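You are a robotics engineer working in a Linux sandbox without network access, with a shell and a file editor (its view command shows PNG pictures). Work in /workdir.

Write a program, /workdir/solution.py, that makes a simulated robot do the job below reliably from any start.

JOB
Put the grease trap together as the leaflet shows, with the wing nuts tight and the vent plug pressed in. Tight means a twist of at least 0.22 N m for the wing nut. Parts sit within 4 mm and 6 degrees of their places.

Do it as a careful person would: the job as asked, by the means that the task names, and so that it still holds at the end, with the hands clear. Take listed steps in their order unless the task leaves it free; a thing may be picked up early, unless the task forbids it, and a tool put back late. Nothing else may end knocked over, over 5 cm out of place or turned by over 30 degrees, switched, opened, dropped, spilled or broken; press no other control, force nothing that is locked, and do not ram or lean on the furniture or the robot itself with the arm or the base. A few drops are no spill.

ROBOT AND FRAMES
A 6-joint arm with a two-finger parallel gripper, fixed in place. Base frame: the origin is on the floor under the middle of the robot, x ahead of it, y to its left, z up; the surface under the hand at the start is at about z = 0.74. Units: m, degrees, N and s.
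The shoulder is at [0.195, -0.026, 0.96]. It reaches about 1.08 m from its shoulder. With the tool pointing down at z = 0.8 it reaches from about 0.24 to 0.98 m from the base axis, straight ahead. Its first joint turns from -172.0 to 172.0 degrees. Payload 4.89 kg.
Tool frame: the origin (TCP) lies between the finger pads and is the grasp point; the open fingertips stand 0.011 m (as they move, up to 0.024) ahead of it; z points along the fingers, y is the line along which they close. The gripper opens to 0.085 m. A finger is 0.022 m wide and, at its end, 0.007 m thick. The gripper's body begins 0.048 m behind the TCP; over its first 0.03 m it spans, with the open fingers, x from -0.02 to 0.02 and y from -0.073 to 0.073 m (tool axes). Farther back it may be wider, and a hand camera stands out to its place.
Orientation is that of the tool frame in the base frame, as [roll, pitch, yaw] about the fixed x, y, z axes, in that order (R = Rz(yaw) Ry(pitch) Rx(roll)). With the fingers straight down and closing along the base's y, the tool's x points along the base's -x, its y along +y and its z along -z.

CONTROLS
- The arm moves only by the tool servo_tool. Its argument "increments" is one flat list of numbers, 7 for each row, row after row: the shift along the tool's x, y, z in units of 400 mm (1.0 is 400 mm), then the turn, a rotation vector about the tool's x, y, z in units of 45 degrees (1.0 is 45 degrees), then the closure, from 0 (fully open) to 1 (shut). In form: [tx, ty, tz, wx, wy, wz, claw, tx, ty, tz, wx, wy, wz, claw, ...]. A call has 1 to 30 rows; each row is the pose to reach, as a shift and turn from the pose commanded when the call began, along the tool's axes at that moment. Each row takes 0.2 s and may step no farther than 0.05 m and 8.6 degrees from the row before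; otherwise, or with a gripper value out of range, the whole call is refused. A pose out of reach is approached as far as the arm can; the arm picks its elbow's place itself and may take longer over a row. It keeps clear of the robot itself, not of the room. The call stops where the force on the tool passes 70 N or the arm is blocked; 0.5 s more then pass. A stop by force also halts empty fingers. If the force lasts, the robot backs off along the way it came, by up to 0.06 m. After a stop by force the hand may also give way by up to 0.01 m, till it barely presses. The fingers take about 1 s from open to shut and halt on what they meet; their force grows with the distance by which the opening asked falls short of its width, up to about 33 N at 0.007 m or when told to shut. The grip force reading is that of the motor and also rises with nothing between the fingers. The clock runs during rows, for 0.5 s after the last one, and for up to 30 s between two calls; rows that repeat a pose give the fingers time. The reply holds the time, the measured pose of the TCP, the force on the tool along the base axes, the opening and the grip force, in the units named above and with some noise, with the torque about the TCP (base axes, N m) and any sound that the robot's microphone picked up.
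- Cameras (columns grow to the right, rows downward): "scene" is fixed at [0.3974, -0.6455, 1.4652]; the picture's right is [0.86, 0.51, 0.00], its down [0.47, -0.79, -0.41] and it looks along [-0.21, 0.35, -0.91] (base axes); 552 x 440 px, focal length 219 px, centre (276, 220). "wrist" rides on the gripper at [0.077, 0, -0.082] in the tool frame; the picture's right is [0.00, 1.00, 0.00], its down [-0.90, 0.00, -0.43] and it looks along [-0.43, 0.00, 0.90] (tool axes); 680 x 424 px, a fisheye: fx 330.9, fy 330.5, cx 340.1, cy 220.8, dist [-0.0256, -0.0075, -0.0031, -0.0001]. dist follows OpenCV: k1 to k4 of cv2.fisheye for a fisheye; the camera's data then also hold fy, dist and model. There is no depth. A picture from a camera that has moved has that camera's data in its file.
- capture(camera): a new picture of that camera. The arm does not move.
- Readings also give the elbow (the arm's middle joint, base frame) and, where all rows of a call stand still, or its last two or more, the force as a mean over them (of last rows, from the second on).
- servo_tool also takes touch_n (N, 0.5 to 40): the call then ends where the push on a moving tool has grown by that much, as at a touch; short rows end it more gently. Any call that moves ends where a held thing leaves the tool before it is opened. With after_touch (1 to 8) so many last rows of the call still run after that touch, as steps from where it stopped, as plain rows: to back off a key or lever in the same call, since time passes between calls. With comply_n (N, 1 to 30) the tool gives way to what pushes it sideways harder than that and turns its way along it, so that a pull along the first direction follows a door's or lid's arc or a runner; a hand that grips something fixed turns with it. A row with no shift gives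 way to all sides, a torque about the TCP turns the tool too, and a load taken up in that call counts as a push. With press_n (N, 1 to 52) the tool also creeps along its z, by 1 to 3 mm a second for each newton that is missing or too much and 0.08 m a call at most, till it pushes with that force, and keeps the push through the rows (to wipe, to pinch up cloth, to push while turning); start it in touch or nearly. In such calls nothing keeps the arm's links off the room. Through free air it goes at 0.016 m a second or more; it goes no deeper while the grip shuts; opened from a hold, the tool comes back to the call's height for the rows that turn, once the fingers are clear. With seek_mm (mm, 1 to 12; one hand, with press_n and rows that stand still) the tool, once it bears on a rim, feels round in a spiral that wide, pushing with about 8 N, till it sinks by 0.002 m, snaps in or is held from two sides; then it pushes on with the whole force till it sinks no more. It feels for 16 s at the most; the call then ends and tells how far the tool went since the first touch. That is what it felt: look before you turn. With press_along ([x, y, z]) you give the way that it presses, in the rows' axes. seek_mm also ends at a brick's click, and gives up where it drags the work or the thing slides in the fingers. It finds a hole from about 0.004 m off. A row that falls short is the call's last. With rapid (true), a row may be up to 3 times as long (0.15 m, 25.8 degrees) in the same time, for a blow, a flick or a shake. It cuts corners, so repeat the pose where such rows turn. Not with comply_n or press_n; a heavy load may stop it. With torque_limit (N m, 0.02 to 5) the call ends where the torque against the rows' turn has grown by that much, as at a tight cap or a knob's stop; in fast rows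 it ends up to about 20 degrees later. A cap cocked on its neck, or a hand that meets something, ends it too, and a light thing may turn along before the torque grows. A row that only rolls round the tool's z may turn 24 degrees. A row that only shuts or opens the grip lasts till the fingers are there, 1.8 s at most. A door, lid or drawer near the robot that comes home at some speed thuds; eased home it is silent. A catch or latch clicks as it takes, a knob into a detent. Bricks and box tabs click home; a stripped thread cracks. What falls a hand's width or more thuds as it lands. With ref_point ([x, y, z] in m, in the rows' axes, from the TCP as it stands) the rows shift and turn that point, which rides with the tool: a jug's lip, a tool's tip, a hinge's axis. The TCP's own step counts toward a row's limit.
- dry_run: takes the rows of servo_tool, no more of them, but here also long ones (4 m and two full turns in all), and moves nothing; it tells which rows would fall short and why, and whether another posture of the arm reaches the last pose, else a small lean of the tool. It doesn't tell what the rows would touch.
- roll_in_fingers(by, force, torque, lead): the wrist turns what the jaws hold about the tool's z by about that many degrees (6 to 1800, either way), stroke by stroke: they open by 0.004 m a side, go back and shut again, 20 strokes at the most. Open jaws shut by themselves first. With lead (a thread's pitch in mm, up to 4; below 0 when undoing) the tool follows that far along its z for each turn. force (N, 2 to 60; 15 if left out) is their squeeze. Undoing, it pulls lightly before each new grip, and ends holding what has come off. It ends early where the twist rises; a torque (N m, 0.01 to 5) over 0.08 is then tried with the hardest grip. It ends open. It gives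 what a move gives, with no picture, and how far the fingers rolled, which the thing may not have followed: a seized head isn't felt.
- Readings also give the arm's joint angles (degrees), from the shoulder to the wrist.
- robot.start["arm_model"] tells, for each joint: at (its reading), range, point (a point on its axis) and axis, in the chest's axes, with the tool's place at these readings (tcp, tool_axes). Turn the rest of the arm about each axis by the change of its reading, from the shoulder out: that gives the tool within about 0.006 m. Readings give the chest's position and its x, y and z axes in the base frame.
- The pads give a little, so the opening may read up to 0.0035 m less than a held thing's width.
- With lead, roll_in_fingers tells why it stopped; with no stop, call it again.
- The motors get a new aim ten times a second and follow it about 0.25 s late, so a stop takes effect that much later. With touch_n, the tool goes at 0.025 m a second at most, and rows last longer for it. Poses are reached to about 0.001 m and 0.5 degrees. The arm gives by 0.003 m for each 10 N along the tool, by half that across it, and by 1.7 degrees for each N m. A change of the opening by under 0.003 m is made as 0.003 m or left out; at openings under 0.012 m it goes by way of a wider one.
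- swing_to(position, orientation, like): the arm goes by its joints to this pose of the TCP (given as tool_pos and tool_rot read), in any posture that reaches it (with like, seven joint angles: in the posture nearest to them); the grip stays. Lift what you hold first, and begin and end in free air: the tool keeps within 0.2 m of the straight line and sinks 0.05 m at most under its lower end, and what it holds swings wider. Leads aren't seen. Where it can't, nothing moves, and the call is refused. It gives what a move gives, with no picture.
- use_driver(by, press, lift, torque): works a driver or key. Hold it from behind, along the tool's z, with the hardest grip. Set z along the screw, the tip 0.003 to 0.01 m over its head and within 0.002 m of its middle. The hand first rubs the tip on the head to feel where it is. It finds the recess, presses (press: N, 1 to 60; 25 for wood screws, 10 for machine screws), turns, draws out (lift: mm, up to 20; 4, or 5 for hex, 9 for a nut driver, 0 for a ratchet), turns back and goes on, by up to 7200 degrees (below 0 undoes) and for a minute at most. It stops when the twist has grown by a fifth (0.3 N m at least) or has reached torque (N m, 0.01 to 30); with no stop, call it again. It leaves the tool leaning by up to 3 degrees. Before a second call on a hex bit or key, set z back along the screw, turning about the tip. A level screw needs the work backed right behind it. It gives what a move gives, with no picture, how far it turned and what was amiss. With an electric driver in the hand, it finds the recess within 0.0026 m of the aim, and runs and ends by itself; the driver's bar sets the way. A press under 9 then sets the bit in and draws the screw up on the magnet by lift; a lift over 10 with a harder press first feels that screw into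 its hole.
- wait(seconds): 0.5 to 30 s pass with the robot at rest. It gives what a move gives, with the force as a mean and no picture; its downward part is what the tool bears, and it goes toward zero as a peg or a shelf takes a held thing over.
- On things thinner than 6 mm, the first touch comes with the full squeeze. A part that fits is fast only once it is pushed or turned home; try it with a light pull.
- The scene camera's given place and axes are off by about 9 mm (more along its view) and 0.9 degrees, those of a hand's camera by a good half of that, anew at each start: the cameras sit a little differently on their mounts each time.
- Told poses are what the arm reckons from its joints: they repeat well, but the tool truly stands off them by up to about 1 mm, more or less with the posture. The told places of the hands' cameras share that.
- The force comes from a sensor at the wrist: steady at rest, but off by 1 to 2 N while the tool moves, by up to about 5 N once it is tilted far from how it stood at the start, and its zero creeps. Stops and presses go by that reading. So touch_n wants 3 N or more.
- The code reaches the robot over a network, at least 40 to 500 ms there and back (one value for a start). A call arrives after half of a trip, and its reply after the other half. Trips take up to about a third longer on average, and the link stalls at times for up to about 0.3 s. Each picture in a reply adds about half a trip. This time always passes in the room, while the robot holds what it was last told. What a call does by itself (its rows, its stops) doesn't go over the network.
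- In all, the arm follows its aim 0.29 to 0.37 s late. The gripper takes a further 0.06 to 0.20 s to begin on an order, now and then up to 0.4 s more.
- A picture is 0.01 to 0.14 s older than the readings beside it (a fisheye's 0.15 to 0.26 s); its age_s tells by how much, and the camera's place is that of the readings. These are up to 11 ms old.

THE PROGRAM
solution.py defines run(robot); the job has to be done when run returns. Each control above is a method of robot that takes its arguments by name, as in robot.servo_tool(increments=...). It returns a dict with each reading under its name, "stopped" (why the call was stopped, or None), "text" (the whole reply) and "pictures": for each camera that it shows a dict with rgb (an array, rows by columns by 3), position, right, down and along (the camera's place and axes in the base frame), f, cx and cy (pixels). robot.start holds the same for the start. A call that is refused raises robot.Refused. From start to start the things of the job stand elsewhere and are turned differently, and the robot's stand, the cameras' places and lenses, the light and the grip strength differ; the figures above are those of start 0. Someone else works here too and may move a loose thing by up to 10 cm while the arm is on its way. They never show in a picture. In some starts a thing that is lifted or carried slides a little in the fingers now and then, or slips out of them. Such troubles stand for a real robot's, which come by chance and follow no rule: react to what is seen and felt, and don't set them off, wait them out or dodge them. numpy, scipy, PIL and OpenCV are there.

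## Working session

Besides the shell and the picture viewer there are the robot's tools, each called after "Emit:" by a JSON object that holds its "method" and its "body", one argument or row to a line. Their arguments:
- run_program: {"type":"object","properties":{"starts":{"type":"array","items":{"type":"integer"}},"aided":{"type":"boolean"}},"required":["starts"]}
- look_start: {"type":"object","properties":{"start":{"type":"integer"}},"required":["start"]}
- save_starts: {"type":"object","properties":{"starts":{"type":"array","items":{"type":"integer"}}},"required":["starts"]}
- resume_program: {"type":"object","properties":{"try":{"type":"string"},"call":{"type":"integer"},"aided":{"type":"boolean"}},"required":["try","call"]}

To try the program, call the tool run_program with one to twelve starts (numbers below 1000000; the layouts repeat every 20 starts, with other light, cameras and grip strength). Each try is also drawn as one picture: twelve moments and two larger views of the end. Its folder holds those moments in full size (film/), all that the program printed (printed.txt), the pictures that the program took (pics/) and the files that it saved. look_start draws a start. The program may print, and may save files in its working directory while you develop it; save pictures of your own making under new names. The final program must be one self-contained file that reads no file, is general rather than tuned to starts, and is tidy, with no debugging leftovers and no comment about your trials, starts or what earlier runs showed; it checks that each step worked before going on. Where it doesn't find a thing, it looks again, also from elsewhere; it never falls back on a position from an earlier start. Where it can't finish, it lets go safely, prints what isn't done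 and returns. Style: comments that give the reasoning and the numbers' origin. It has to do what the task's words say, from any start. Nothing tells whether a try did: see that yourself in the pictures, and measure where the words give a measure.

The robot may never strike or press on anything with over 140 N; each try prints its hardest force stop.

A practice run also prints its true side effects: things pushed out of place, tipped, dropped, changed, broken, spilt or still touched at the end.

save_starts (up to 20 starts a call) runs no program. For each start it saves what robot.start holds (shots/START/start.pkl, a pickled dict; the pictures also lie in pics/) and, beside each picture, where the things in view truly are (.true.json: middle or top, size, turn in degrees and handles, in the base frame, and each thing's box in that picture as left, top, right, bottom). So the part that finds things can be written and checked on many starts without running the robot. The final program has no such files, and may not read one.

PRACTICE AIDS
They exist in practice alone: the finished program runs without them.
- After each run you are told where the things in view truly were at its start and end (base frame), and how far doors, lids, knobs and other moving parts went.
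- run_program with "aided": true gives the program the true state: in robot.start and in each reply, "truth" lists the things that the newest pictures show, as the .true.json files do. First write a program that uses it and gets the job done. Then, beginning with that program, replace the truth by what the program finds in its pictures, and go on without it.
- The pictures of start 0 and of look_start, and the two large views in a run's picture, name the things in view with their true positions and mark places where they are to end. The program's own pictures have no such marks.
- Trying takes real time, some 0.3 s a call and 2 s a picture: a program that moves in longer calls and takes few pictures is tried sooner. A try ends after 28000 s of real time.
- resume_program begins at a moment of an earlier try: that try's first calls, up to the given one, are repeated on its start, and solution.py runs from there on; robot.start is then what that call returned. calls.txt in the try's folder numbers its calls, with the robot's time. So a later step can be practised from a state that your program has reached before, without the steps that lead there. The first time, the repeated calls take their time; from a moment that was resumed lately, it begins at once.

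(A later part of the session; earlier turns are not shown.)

View /workdir/runs/002_start15/pics/000_scene.png

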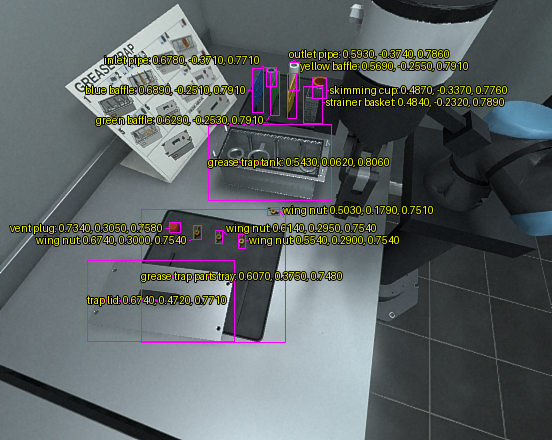

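View /workdir/runs/002_start15/pics/000_wrist.png

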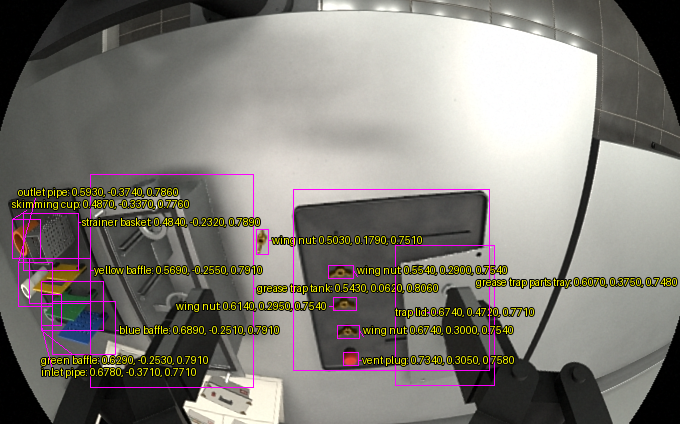

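```bash
cd /workdir; mkdir -p dev; cat > dev/explib.py <<'EOF'
import numpy as np, pickle, time
from scipy.spatial.transform import Rotation as Rot

def rpy2R(r): return Rot.from_euler('xyz', r, degrees=True).as_matrix()
def R2rpy(R): return Rot.from_matrix(R).as_euler('xyz', degrees=True)
def Rz(a): return Rot.from_euler('z', a, degrees=True).as_matrix()
def Ry(a): return Rot.from_euler('y', a, degrees=True).as_matrix()
def Rx(a): return Rot.from_euler('x', a, degrees=True).as_matrix()
DOWN = np.diag([-1., 1., -1.])
def down(yaw, pitch=0.): return Rz(yaw) @ Ry(-pitch) @ DOWN
CAMP = np.array([0.077, 0, -0.082]); CAMA = np.array([-0.43, 0, 0.903])

class Arm:
    def __init__(s, robot):
        s.r = robot; s.claw = 0.; s.take(robot.start); s.n = 0
    def take(s, d):
        s.last = d
        if 'tool_pos' in d:
            s.p = np.array(d['tool_pos'], float); s.R = rpy2R(d['tool_rot'])
        return d
    def rows(s, p, R, claw=None, step=0.045, ang=8.0, hold=0):
        c = s.claw if claw is None else claw
        d = s.R.T @ (np.asarray(p) - s.p); w = np.degrees(Rot.from_matrix(s.R.T @ R).as_rotvec())
        n = max(1, int(np.ceil(max(np.linalg.norm(d)/step, np.linalg.norm(w)/ang))))
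        out = [list(d*k/n/0.4) + list(w*k/n/45) + [c] for k in range(1, n+1)]
        return out + [out[-1]]*hold
    def go(s, p, R=None, claw=None, step=0.045, ang=8.0, hold=0, **kw):
        R = s.R if R is None else R
        while True:
            rows = s.rows(p, R, claw, step, ang, hold)
            d = s.take(s.r.servo_tool(increments=[float(v) for r in rows[:30] for v in r], **kw))
            if claw is not None: s.claw = claw
            if len(rows) <= 30 or d['stopped']: return d
    def shot(s, name, cam='wrist'):
        d = s.r.capture(camera=cam)
        pickle.dump({'pic': d['pictures'][cam], 'p': s.p, 'R': s.R, 'truth': d.get('truth'), 'w': s.last.get('gripper_width')}, open(name + '.pkl', 'wb'))
        return d
    def view(s, target, dist, yaw, pitch):
        R = down(yaw, pitch)
        p = np.asarray(target) - R @ CAMA * dist - R @ CAMP
        return p, R
EOF
cat > dev/e1.py <<'EOF'
def run(robot):
    a = Arm(robot)
    print(robot.start.get('truth'))
    d = a.go([0.56, -0.03, 1.08], down(0))
    print(d['text']); print(d.keys(), d['pictures'].keys())
    L = np.array([0.897, -0.055, 0.873])
    k = 0
    for off, dist in [((0,0,0),0.30), ((0.035,0.11,0.055),0.17), ((0.035,0,0.055),0.17), ((0.03,-0.11,0.055),0.17), ((0,-0.11,0),0.17), ((0,0.0,0),0.17), ((0,0.11,0),0.17), ((-0.04,0.08,-0.055),0.19), ((-0.05,-0.08,-0.055),0.19)]:
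        p, R = a.view(L + off, dist+0.02, -4, 22)
        d = a.go(p, R, hold=1)
        print(k, p, d['stopped'], d['tool_pos'], d['tool_rot'], d['joint angles'])
        a.shot('leaf%d' % k); k += 1
    print(d['text'])
    a.go([0.56, 0.0, 1.08], down(0))
    T = np.array([0.557, 0.006, 0.84])
    for k, (yaw, pitch, dist) in enumerate([(99, -25, 0.26), (99, 0, 0.26), (9, 0, 0.28), (9, -25, 0.28), (-81, 0, 0.26), (-81, -25, 0.22)]):
        p, R = a.view(T, dist, yaw, pitch)
        d = a.go(p, R, hold=1)
        print(k, p, d['stopped'], d['tool_pos'], d['tool_rot'], d['joint angles'])
        a.shot('tank%d' % k)
    for k, (T, yaw, pitch, dist) in enumerate([((0.57,-0.29,0.79), -82, -10, 0.28), ((0.6,-0.26,0.79), 8, 0, 0.26), ((0.62,-0.36,0.79), 8, 0, 0.22),((0.47,-0.29,0.79), 8, 0, 0.22), ((0.56,0.0,0.79), 8, 0, 0.35), ((0.565,0.389,0.77), 81, -10, 0.28), ((0.52,0.22,0.75), 60, 0, 0.17), ((0.7,0.235,0.75), 0, 0, 0.17)]):
        p, R = a.view(T, dist, yaw, pitch)
        a.go([p[0],p[1],max(a.p[2],p[2])], R)
        d = a.go(p, R, hold=1)
        print(k, p, d['stopped'], d['tool_pos'], d['tool_rot'], d['joint angles'])
        d=a.shot('part%d' % k)
    print(d)
EOF
cat dev/explib.py dev/e1.py > solution.py
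```

```text
(no output)
```

Emit:
{"method": "run_program", "body": {
  "starts": [10],
  "aided": true
}}

```text
start 10: the program ran to its end; ended at 74 s after 56 calls; force stops 0; side effects: none; picture: runs/003_start10/film.png
truly, at the start (base frame, m): grease trap tank middle [0.557, 0.006, 0.806], turned 9.0 degrees; blue baffle middle [0.668, -0.232, 0.791], turned 8.0 degrees; yellow baffle middle [0.549, -0.247, 0.791], turned 8.0 degrees; green baffle middle [0.608, -0.24, 0.791], turned 8.0 degrees; strainer basket middle [0.461, -0.234, 0.789], turned -82.0 degrees; skimming cup middle [0.475, -0.338, 0.776], turned -82.0 degrees; inlet pipe middle [0.669, -0.352, 0.771], turned -82.0 degrees; outlet pipe middle [0.585, -0.364, 0.786], turned -82.0 degrees; trap lid middle [0.565, 0.389, 0.771], turned -9.0 degrees; wing nut middle [0.485, 0.188, 0.754], turned -160.0 degrees; wing nut middle [0.555, 0.234, 0.754], turned -89.0 degrees; wing nut middle [0.615, 0.236, 0.754], turned -89.0 degrees; wing nut middle [0.675, 0.237, 0.754], turned -89.0 degrees; vent plug middle [0.735, 0.239, 0.758], turned -89.0 degrees; grease trap leaflet middle [0.897, -0.055, 0.873], turned -94.0 degrees; grease trap parts tray middle [0.56, -0.291, 0.752], turned -82.0 degrees
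truly, at the end (base frame, m): grease trap tank middle [0.557, 0.006, 0.806], turned 9.0 degrees; blue baffle middle [0.668, -0.232, 0.791], turned 8.0 degrees; yellow baffle middle [0.549, -0.247, 0.791], turned 8.0 degrees; green baffle middle [0.608, -0.24, 0.791], turned 8.0 degrees; strainer basket middle [0.461, -0.234, 0.789], turned -82.0 degrees; skimming cup middle [0.475, -0.338, 0.776], turned -82.0 degrees; inlet pipe middle [0.669, -0.352, 0.771], turned -82.0 degrees; outlet pipe middle [0.585, -0.364, 0.786], turned -82.0 degrees; trap lid middle [0.565, 0.389, 0.771], turned -9.0 degrees; wing nut middle [0.555, 0.234, 0.754], turned -89.0 degrees; wing nut middle [0.615, 0.236, 0.754], turned -89.0 degrees; wing nut middle [0.675, 0.237, 0.754], turned -89.0 degrees; vent plug middle [0.735, 0.239, 0.758], turned -89.0 degrees; grease trap parts tray middle [0.613, 0.316, 0.748], turned -89.0 degrees; grease trap leaflet middle [0.897, -0.055, 0.873], turned -94.0 degrees
0, 'foot_top_z': [0.744, 0.809]}, {'name': 'inlet pipe', 'centre': [0.669, -0.352, 0.771], 'size': [0.036, 0.034, 0.054], 'yaw': -82.0, 'tilt': 0, 'foot_top_z': [0.744, 0.798]}, {'name': 'outlet pipe', 'centre': [0.585, -0.364, 0.786], 'size': [0.036, 0.034, 0.084], 'yaw': -82.0, 'tilt': 0, 'foot_top_z': [0.744, 0.828]}, {'name': 'trap lid', 'centre': [0.565, 0.389, 0.771], 'size': [0.296, 0.144, 0.034], 'yaw': -9.0, 'tilt': 1, 'foot_top_z': [0.751, 0.79]}, {'name': 'wing nut', 'centre': [0.555, 0.234, 0.754], 'size': [0.036, 0.013, 0.021], 'yaw': -89.0, 'tilt': 0, 'foot_top_z': [0.744, 0.765]}, {'name': 'wing nut', 'centre': [0.615, 0.236, 0.754], 'size': [0.036, 0.013, 0.021], 'yaw': -89.0, 'tilt': 0, 'foot_top_z': [0.744, 0.765]}, {'name': 'wing nut', 'centre': [0.675, 0.237, 0.754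], 'size': [0.036, 0.013, 0.021], 'yaw': -89.0, 'tilt': 0, 'foot_top_z': [0.744, 0.765]}, {'name': 'vent plug', 'centre': [0.735, 0.239, 0.758], 'size': [0.024, 0.024, 0.024], 'yaw': -89.0, 'tilt': 0, 'foot_top_z': [0.746, 0.77]}, {'name': 'grease trap parts tray', 'centre': [0.613, 0.316, 0.748], 'size': [0.27, 0.33, 0.016], 'yaw': -89.0, 'tilt': 0, 'foot_top_z': [0.74, 0.756]}, {'name': 'grease trap leaflet', 'centre': [0.897, -0.055, 0.873], 'size': [0.42, 0.193, 0.265], 'yaw': -94.0, 'tilt': 0, 'foot_top_z': [0.74, 1.005]}], 'pictures': {'wrist': {'position': array([0.6262, 0.2354, 0.9024]), 'right': array([-0.0037,  1.    ,  0.0033]), 'down': array([0.9023, 0.0019, 0.4311]), 'along': array([ 0.4311,  0.0046, -0.9023]), 'f': 330.9, 'cx': 340.1, 'cy': 220.8, 'fy': 330.5, 'dist': array([-0.0256, -0.0075, -0.0031, -0.0001]), 'model': 'fisheye', 'age_s': 0.164, 'rgb': array([[[0, 0, 0],
        [0, 0, 0],
        [0, 0, 0],
        ...,
        [1, 2, 0],
        [1, 1, 1],
        [0, 0, 0]],

       [[0, 0, 0],
        [1, 2, 1],
        [0, 0, 1],
        ...,
        [0, 0, 1],
        [1, 0, 1],
        [0, 0, 0]],

       [[0, 0, 0],
        [1, 0, 0],
        [0, 0, 0],
        ...,
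        [1, 1, 1],
        [0, 0, 0],
        [0, 0, 0]],

       ...,

       [[0, 0, 0],
        [1, 0, 1],
        [2, 1, 1],
        ...,
        [0, 0, 0],
        [0, 1, 0],
        [1, 1, 1]],

       [[0, 0, 0],
        [0, 0, 0],
        [2, 0, 1],
        ...,
        [0, 1, 0],
        [2, 3, 2],
        [2, 3, 3]],

       [[0, 0, 0],
        [0, 0, 0],
        [0, 0, 0],
        ...,
        [0, 0, 0],
        [2, 1, 1],
        [1, 1, 2]]], shape=(424, 680, 3), dtype=uint8)}}}
```

```bash
cd /workdir; ls runs/003_start10 runs/003_start10/pics | head -120 | tr '\n' ' '; cut -c1-260 runs/003_start10/printed.txt | head -64; head -20 runs/003_start10/calls.txt | cut -c1-200
```

```text
runs/003_start10: calls.txt film film.png leaf0.pkl leaf1.pkl leaf2.pkl leaf3.pkl leaf4.pkl leaf5.pkl leaf6.pkl leaf7.pkl leaf8.pkl part0.pkl part1.pkl part2.pkl part3.pkl part4.pkl part5.pkl part6.pkl part7.pkl pics printed.txt solution.py tank0.pkl tank1.pkl tank2.pkl tank3.pkl tank4.pkl tank5.pkl  runs/003_start10/pics: 000_scene.json 000_scene.png 000_wrist.json 000_wrist.png 003_wrist.json 003_wrist.png 006_wrist.json 006_wrist.png 008_wrist.json 008_wrist.png 010_wrist.json 010_wrist.png 013_wrist.json 013_wrist.png 015_wrist.json 015_wrist.png 017_wrist.json 017_wrist.png 020_wrist.json 020_wrist.png 022_wrist.json 022_wrist.png 026_wrist.json 026_wrist.png 029_wrist.json 029_wrist.png 031_wrist.json 031_wrist.png 034_wrist.json 034_wrist.png 036_wrist.json 036_wrist.png 039_wrist.json 039_wrist.png 042_wrist.json 042_wrist.png 046_wrist.json 046_wrist.png 049_wrist.json 049_wrist.png 053_wrist.json 053_wrist.png 057_wrist.json 057_wrist.png 060_wrist.json 060_wrist.png 064_wrist.json 064_wrist.png 068_wrist.json 068_wrist.png [{'name': 'grease trap tank', 'centre': [0.557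, 0.006, 0.806], 'size': [0.304, 0.144, 0.132], 'yaw': 9.0, 'tilt': 0, 'foot_top_z': [0.74, 0.872]}, {'name': 'blue baffle', 'centre': [0.668, -0.232, 0.791], 'size': [0.003, 0.107, 0.095], 'yaw': 8.0, 'tilt': 0, '
clock: 1.0
tool_pos: [0.5598, -0.0303, 1.08]
tool_rot: [-180.0, 0.0, 180.0]
ft_force: [0.3, 0.3, -0.2]
moment: [-0.04, 0.06, 0.0]
gripper_width: 0.0853
gripper_force: 0.1
joint angles: [-19.0, -0.6, 0.0, 99.9, 99.3, 89.9, -19.0]
elbow: [0.0581, 0.008, 1.385]
joints allow a turn about the tool's z of: [190.0, -150.0]
chest position: [0.0001, 0.0001, 0.9599]
chest axes: [[1.0, 0.0, 0.0], [0.0, 1.0, 0.0], [0.0, 0.0, 1.0]]
dict_keys(['stopped', 'text', 'clock', 'tool_pos', 'tool_rot', 'ft_force', 'moment', 'gripper_width', 'gripper_force', 'joint angles', 'elbow', "joints allow a turn about the tool's z of", 'chest position', 'chest axes', 'truth', 'pictures']) dict_keys([])
0 [ 0.7636098  -0.04567245  1.04218881] None [0.7635, -0.0454, 1.0416] [179.9, 21.8, 175.9] [-16.3, 19.0, 0.0, 90.7, 131.0, 85.4, -11.3]
1 [0.89418107 0.05764456 1.00928721] None [0.8945, 0.0578, 1.0095] [179.9, 22.0, 175.9] [-5.4, 38.2, 0.0, 66.2, 126.4, 89.4, -1.2]
2 [ 0.89418107 -0.05235544  1.00928721] None [0.8942, -0.0524, 1.0103] [-179.8, 22.2, 176.1] [-13.9, 37.8, 0.0, 66.8, 126.5, 86.5, -9.2]
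3 [ 0.88918107 -0.16235544  1.00928721] None [0.8892, -0.1628, 1.0087] [-179.9, 22.1, 176.1] [-22.2, 39.2, 0.0, 64.4, 124.7, 83.3, -17.0]
4 [ 0.85918107 -0.16235544  0.95428721] None [0.8592, -0.1619, 0.9552] [-179.9, 22.1, 176.1] [-23.0, 37.5, 0.0, 75.6, 134.2, 83.0, -17.8]
5 [ 0.85918107 -0.05235544  0.95428721] None [0.8598, -0.0519, 0.9546] [179.7, 21.7, 175.9] [-14.6, 35.8, 0.0, 78.5, 135.6, 85.9, -9.8]
6 [0.85918107 0.05764456 0.95428721] None [0.8588, 0.0573, 0.9537] [-179.8, 22.2, 176.1] [-5.7, 35.9, 0.0, 78.9, 137.0, 89.5, -1.6]
7 [0.8044778  0.02867271 0.91281053] None [0.8043, 0.029, 0.9136] [-179.9, 21.9, 176.1] [-8.7, 31.8, 0.0, 92.3, 146.0, 88.3, -4.4]
8 [ 0.7944778  -0.13132729  0.91281053] None [0.7944, -0.1318, 0.9113] [-179.9, 21.8, 176.1] [-22.8, 32.0, 0.0, 92.2, 144.9, 83.2, -17.6]
clock: 20.1
tool_pos: [0.7944, -0.1318, 0.9113]
tool_rot: [-179.9, 21.8, 176.1]
ft_force: [-1.0, 0.2, 0.9]
moment: [-0.01, -0.05, 0.0]
gripper_width: 0.0853
gripper_force: 0.1
joint angles: [-22.8, 32.0, 0.0, 92.2, 144.9, 83.2, -17.6]
elbow: [0.2698, -0.081, 1.3211]
joints allow a turn about the tool's z of: [190.0, -150.0]
chest position: [0.0001, 0.0001, 0.9599]
chest axes: [[1.0, -0.0001, 0.0], [0.0001, 1.0, 0.0], [0.0, 0.0, 1.0]]
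0 [0.55183327 0.03862148 0.99317282] None [0.5517, 0.0389, 0.9933] [179.6, -24.8, -80.4] [0.6, 3.9, 0.0, 113.0, 120.6, 114.6, -99.6]
1 [ 0.56244392 -0.02837155  0.99278   ] None [0.5624, -0.0291, 0.9929] [-179.9, -0.2, -81.0] [-18.7, 3.0, 0.0, 109.5, 112.6, 90.1, -117.7]
2 [ 5.14134326e-01 -7.89255783e-04  1.01084000e+00] None [0.5144, -0.0001, 1.0114] [179.9, -0.1, -171.1] [-17.2, -4.7, 0.0, 114.1, 109.2, 90.0, -26.1]
3 [0.58946171 0.01114143 1.01317525] None [0.5884, 0.0108, 1.0131] [179.7, -24.8, -171.1] [-10.0, 19.4, 0.0, 83.5, 79.3, 97.6, -17.2]
4 [0.55155608 0.04037155 0.99278   ] None [0.5521, 0.0406, 0.9924] [-179.7, 0.2, 99.1] [-10.9, 2.0, 0.0, 110.5, 112.2, 90.3, 70.0]
5 [ 0.56221734 -0.02694102  0.95316795] None [0.562, -0.0275, 0.9535] [179.5, -25.0, 99.0] [-28.6, 9.4, 0.0, 107.8, 101.8, 70.1, 49.8]
0 [ 0.56818037 -0.27705264  0.96578089] None [0.5684, -0.2769, 0.9658] [-179.8, -10.0, 97.8] [-44.5, 17.5, 0.0, 94.5, 104.0, 84.1, 37.3]
1 [ 0.56553867 -0.26484322  0.94278   ] None [0.5656, -0.2651, 0.9433] [180.0, -0.2, -171.9] [-41.2, 15.0, 0.0, 103.1, 118.0, 90.1, -49.3]
2 [ 0.60257128 -0.36244945  0.90666   ] None [0.6026, -0.3617, 0.9068] [-179.6, -0.4, -171.9] [-45.3, 27.3, 0.0, 91.5, 118.9, 90.5, -53.5]
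3 [ 0.45257128 -0.29244945  0.90666   ] None [0.4531, -0.2923, 0.9066] [179.9, -0.3, -171.9] [-52.4, 7.7, 0.0, 118.7, 126.1, 90.2, -60.5]
4 [ 0.4872153  -0.01022922  1.02405   ] None [0.4874, -0.0108, 1.0237] [-180.0, 0.2, -172.4] [-19.8, -9.5, 0.0, 116.3, 107.0, 89.9, -27.4]
5 [0.56295468 0.37608637 0.94578089] None [0.5636, 0.3755, 0.9455] [180.0, -9.8, -98.6] [27.5, 25.4, 0.0, 87.0, 106.5, 97.9, -53.5]
6 [0.52195   0.2233775 0.82151  ] None [0.5217, 0.2235, 0.8217] [180.0, 0.1, -120.4] [10.7, 19.2, 0.0, 120.2, 139.5, 89.9, -49.0]
7 [0.7039  0.235   0.82151] None [0.7038, 0.235, 0.8214] [179.8, 0.0, -179.8] [8.7, 37.3, 0.0, 89.5, 126.8, 89.8, 8.5]
{'stopped': None, 'text': 'taken', 'taken': '', 'truth': [{'name': 'grease trap tank', 'centre': [0.557, 0.006, 0.806], 'size': [0.304, 0.144, 0.132], 'yaw': 9.0, 'tilt': 0, 'foot_top_z': [0.74, 0.872]}, {'name': 'blue baffle', 'centre': [0.668, -0.232, 0.791]
        [0, 0, 0],
        [0, 0, 0],
        ...,
        [1, 2, 0],
        [1, 1, 1],
        [0, 0, 0]],

       [[0, 0, 0],
        [1, 2, 1],
        [0, 0, 1],
        ...,
        [0, 0, 1],
        [1, 0, 1],
        [0, 0, 0]],
1 1.0 s servo_tool
2 3.1 s servo_tool
3 3.4 s capture
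4 5.5 s servo_tool
5 5.7 s capture
6 7.5 s servo_tool
7 7.8 s capture
8 9.6 s servo_tool
9 9.8 s capture
10 11.5 s servo_tool
11 11.7 s capture
12 13.7 s servo_tool
13 14.0 s capture
14 15.8 s servo_tool
15 16.1 s capture
16 17.7 s servo_tool
17 18.1 s capture
18 20.1 s servo_tool
19 20.3 s capture
20 22.9 s servo_tool
```

```bash
cd /workdir; cat > dev/show.py <<'EOF'
import sys, pickle, numpy as np, cv2
def load(f):
    return pickle.load(open(f,'rb'))
def mosaic(ims, cols):
    h=max(i.shape[0] for i in ims); w=max(i.shape[1] for i in ims)
    ims=[cv2.copyMakeBorder(i if i.ndim==3 else cv2.cvtColor(i,cv2.COLOR_GRAY2BGR),0,h-i.shape[0],0,w-i.shape[1],cv2.BORDER_CONSTANT) for i in ims]
    while len(ims)%cols: ims.append(np.zeros_like(ims[0]))
    return np.vstack([np.hstack(ims[i:i+cols]) for i in range(0,len(ims),cols)])
if __name__=='__main__':
    out,cols,scale=sys.argv[1],int(sys.argv[2]),float(sys.argv[3])
    ims=[]
    for f in sys.argv[4:]:
        im=load(f)['pic']['rgb'][:,:,::-1].copy() if f.endswith('pkl') else cv2.imread(f)
        im=cv2.resize(im,None,fx=scale,fy=scale,interpolation=cv2.INTER_CUBIC if scale>1 else cv2.INTER_AREA)
        cv2.putText(im,f.split('/')[-1],(5,18),0,0.6,(0,255,255),2)
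        ims.append(im)
    cv2.imwrite(out,mosaic(ims,cols))
EOF
R=runs/003_start10; python3 dev/show.py v/a.png 1 2 $R/leaf0.pkl;  python3 dev/show.py v/b.png 2 1.3 $R/leaf1.pkl $R/leaf3.pkl $R/leaf6.pkl $R/leaf4.pkl
```

```text
(no output)
```

View /workdir/v/a.png

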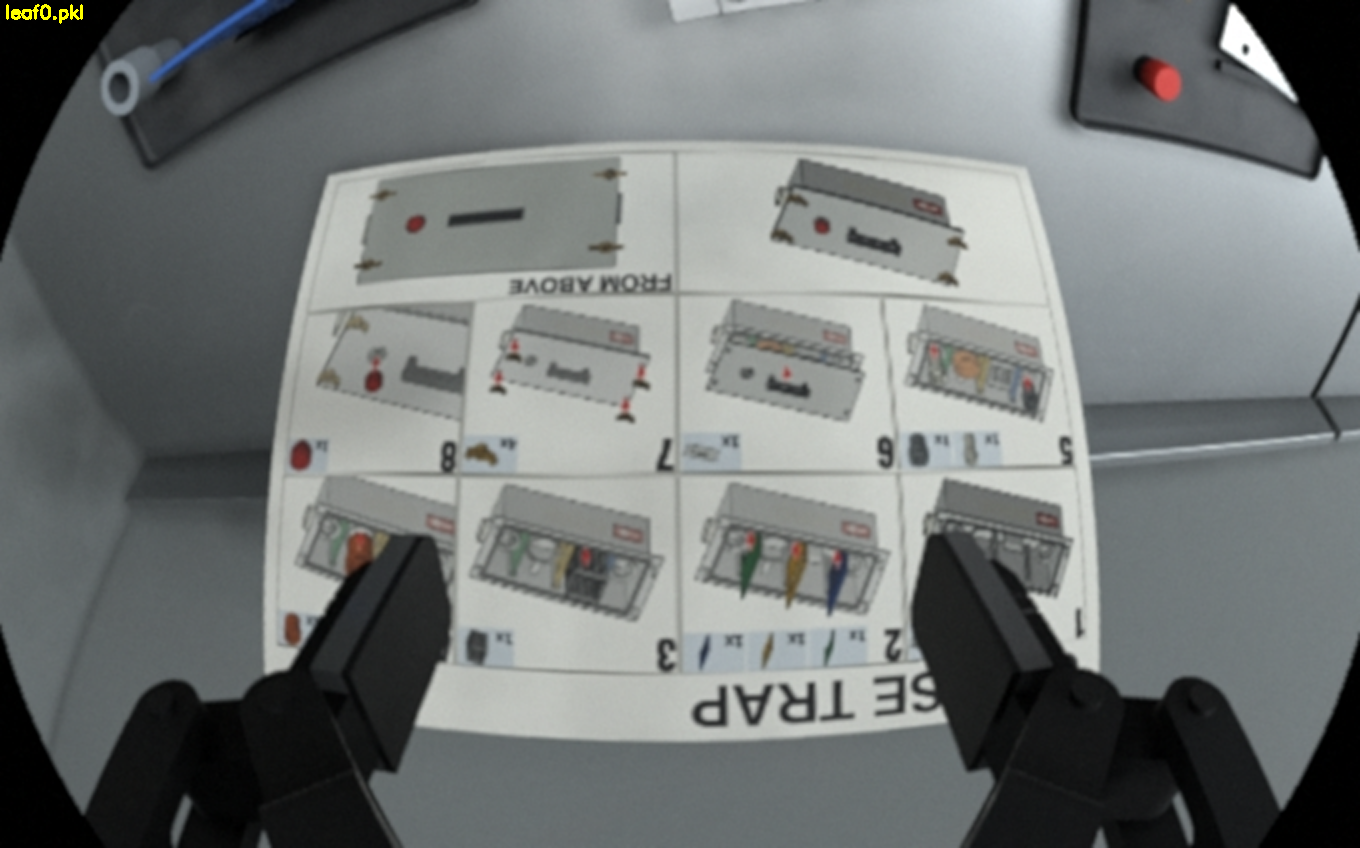

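View /workdir/v/b.png

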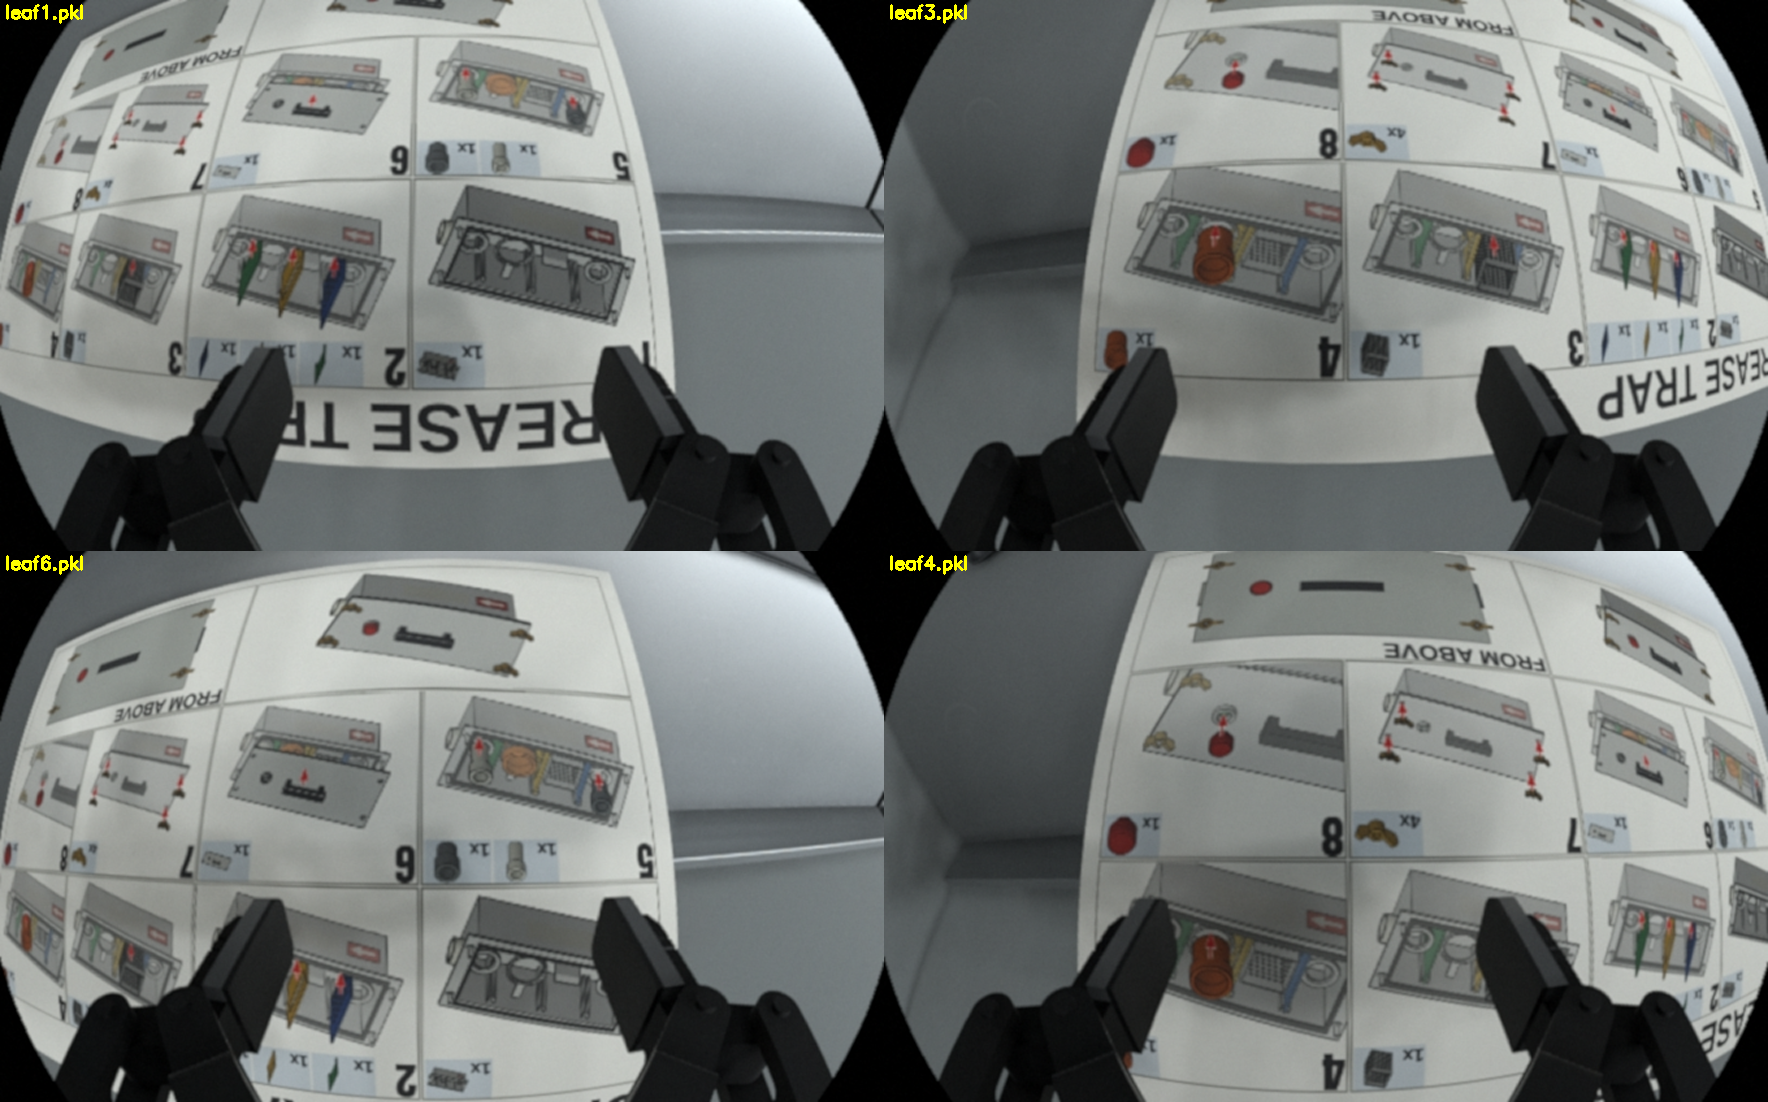

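```bash
cd /workdir; R=runs/003_start10; python3 dev/show.py v/a.png 2 1.4 $R/tank0.pkl $R/tank1.pkl $R/tank2.pkl $R/tank5.pkl;  python3 dev/show.py v/b.png 2 1.4 $R/part0.pkl $R/part1.pkl $R/part2.pkl $R/part3.pkl;  python3 dev/show.py v/c.png 2 1.4 $R/part4.pkl $R/part5.pkl $R/part6.pkl $R/part7.pkl
```

```text
(no output)
```

View /workdir/v/a.png

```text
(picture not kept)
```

View /workdir/v/b.png

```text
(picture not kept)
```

View /workdir/v/c.png

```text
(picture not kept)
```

```bash
cd /workdir; cat > dev/vis.py <<'EOF'
import numpy as np, cv2, pickle
from scipy.spatial.transform import Rotation as Rot
from scipy.optimize import least_squares
from scipy.ndimage import map_coordinates
from show import mosaic
def Rz(a): return Rot.from_euler('z', a, degrees=True).as_matrix()
class View:
    def __init__(s, pic):
        s.pic=pic; s.rgb=pic['rgb']; s.t0=np.array(pic['position'],float)
        M=np.stack([pic['right'],pic['down'],pic['along']],1); U,_,Vt=np.linalg.svd(M); s.R0=U@Vt
        s.fish=pic.get('model')=='fisheye'
        s.g=cv2.GaussianBlur(s.rgb.astype(np.float32).mean(2),(0,0),0.6)
        s.cal=np.zeros(7)
    def pose(s,cal=None):
        cal=s.cal if cal is None else cal
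        return s.t0+s.R0@cal[:3], s.R0@Rot.from_rotvec(cal[3:6]).as_matrix()
    def project(s,P,cal=None):
        cal=s.cal if cal is None else cal
        t,R=s.pose(cal); Q=(np.asarray(P,float)-t)@R; p=s.pic
        if s.fish:
            r=np.hypot(Q[...,0],Q[...,1])+1e-12; th=np.arctan2(r,Q[...,2]); k=p['dist']; t2=th*th
            sc=th*(1+t2*(k[0]+t2*(k[1]+t2*(k[2]+t2*k[3]))))/r*(1+cal[6])
        else: sc=1/np.maximum(Q[...,2],1e-6)
        off=cal[7:9] if len(cal)>7 else (0,0)
        return np.stack([p['f']*Q[...,0]*sc+p['cx']+off[0]-0.5,p.get('fy',p['f'])*Q[...,1]*sc+p['cy']+off[1]-0.5],-1)
    def ortho(s,o,R,hx,hy,res):
        xs=np.arange(-hx,hx+res/2,res); ys=np.arange(hy,-hy-res/2,-res)
        X,Y=np.meshgrid(xs,ys); P=o+X[...,None]*R[:,0]+Y[...,None]*R[:,1]
        uv=s.project(P).astype(np.float32)
        return cv2.remap(s.rgb,uv[...,0],uv[...,1],cv2.INTER_CUBIC)
def loadv(f):
    d=pickle.load(open(f,'rb')); v=View(d['pic']); v.d=d; return v
def grid(im,hx,hy,res,step=0.01):
    im=im[:,:,::-1].copy(); H,W=im.shape[:2]
    for x in np.arange(-np.floor(hx/step)*step,hx,step):
        u=int(round((x+hx)/res)); cv2.line(im,(u,0),(u,8),(0,255,255),1); cv2.putText(im,'%d'%round(x*1000),(u-10,20),0,0.33,(0,255,255),1)
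    for y in np.arange(-np.floor(hy/step)*step,hy,step):
        v=int(round((hy-y)/res)); cv2.line(im,(0,v),(8,v),(0,255,255),1); cv2.putText(im,'%d'%round(y*1000),(10,v+4),0,0.33,(0,255,255),1)
    for x in np.arange(-np.floor(hx/step)*step,hx,step):
        for y in np.arange(-np.floor(hy/step)*step,hy,step):
            cv2.circle(im,(int(round((x+hx)/res)),int(round((hy-y)/res))),1,(0,0,255),-1)
    return im
EOF
cat > dev/e2.py <<'EOF'
def run(robot):
    a = Arm(robot)
    T = np.array([0.557, 0.006, 0.85]); Q = Rz(9)
    a.go([0.56, 0.0, 1.05], down(0))
    k = 0
    for yaw, pitch, pts in [(99, -25, [(-0.11,0),(-0.04,0),(0.04,0),(0.11,0)]), (99, 5, [(0.1,0.03),(0,0.03),(-0.1,0.03)]), (9, 0, [(-0.1,0),(0,0),(0.12,0)]), (9,-40,[(-0.12,0)]), (-81, -25, [(-0.11,0),(0,0),(0.11,0)]), (-81, 5, [(0.1,-0.03),(-0.1,-0.03)])]:
        for x, y in pts:
            p, R = a.view(T + Q @ [x, y, 0], 0.15, yaw, pitch)
            p[2] = max(p[2], 0.9)
            if np.abs(R - a.R).max() > 0.2:
                a.go(a.p + [0,0,0.05]); a.go(p + [0,0,0.05], R)
            d = a.go(p, R, hold=2)
            print(k, np.round(p,4), d['stopped'], d['tool_pos'], d['tool_rot'])
            a.shot('tk%d' % k); k += 1
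    a.go([0.56, 0.0, 1.0], down(-45))
    # side looks at the parts
    k = 0
    for T, yaw, pitch, dist in [((0.585,-0.364,0.79), 98, 45, 0.2), ((0.475,-0.338,0.78), 98, 45, 0.2), ((0.669,-0.352,0.775), 98, 45, 0.2), ((0.555,0.234,0.755), 0, 30, 0.15), ((0.735,0.239,0.76), 0, 30, 0.15),((0.63,0.38,0.765), 81, -25, 0.13),((0.565,0.389,0.77), 81, 30, 0.17),((0.66,0.38,0.765), 81, 30, 0.16)]:
        p, R = a.view(T, dist, yaw, pitch)
        p[2] = max(p[2], 0.86 if T[1] < 0 else 0.80)
        a.go([a.p[0], a.p[1], 1.0]); a.go([p[0],p[1],1.0], R)
        d = a.go(p, R, hold=2)
        print(k, np.round(p,4), d['stopped'], d['tool_pos'], d['tool_rot'])
        a.shot('sd%d' % k); k += 1
    a.go([a.p[0], a.p[1], 1.0]); a.go([0.56, 0.0, 1.0], down(0))
    # how poses are reached
    for dx in [0,0,0.0005,0.0005,0.0005,0.0005,-0.0005,-0.0005,-0.0005,-0.0005,0.002,-0.002,0.02,-0.02,0.02,-0.02]:
        d = robot.servo_tool(increments=[dx/0.4,0,0,0,0,0,0]*2)
        print(dx, d['tool_pos'], d['tool_rot'], d['ft_force'], d['clock'])
    a.take(d)
    for c in [0.2,0.4,0.6,0.8,0.9,1.0]:
        d = a.take(robot.servo_tool(increments=[0,0,0,0,0,0,c]*2))
        print(c, d['gripper_width'], d['gripper_force'], d['clock'])
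        a.shot('claw%d' % (c*10))
    print(d['text'])
    print(robot.dry_run(increments=[0,0,0,0,0,3.9,0, 1.5,0,0,0,0,0,0]))
EOF
cat dev/explib.py dev/e2.py > solution.py
```

```text
(no output)
```

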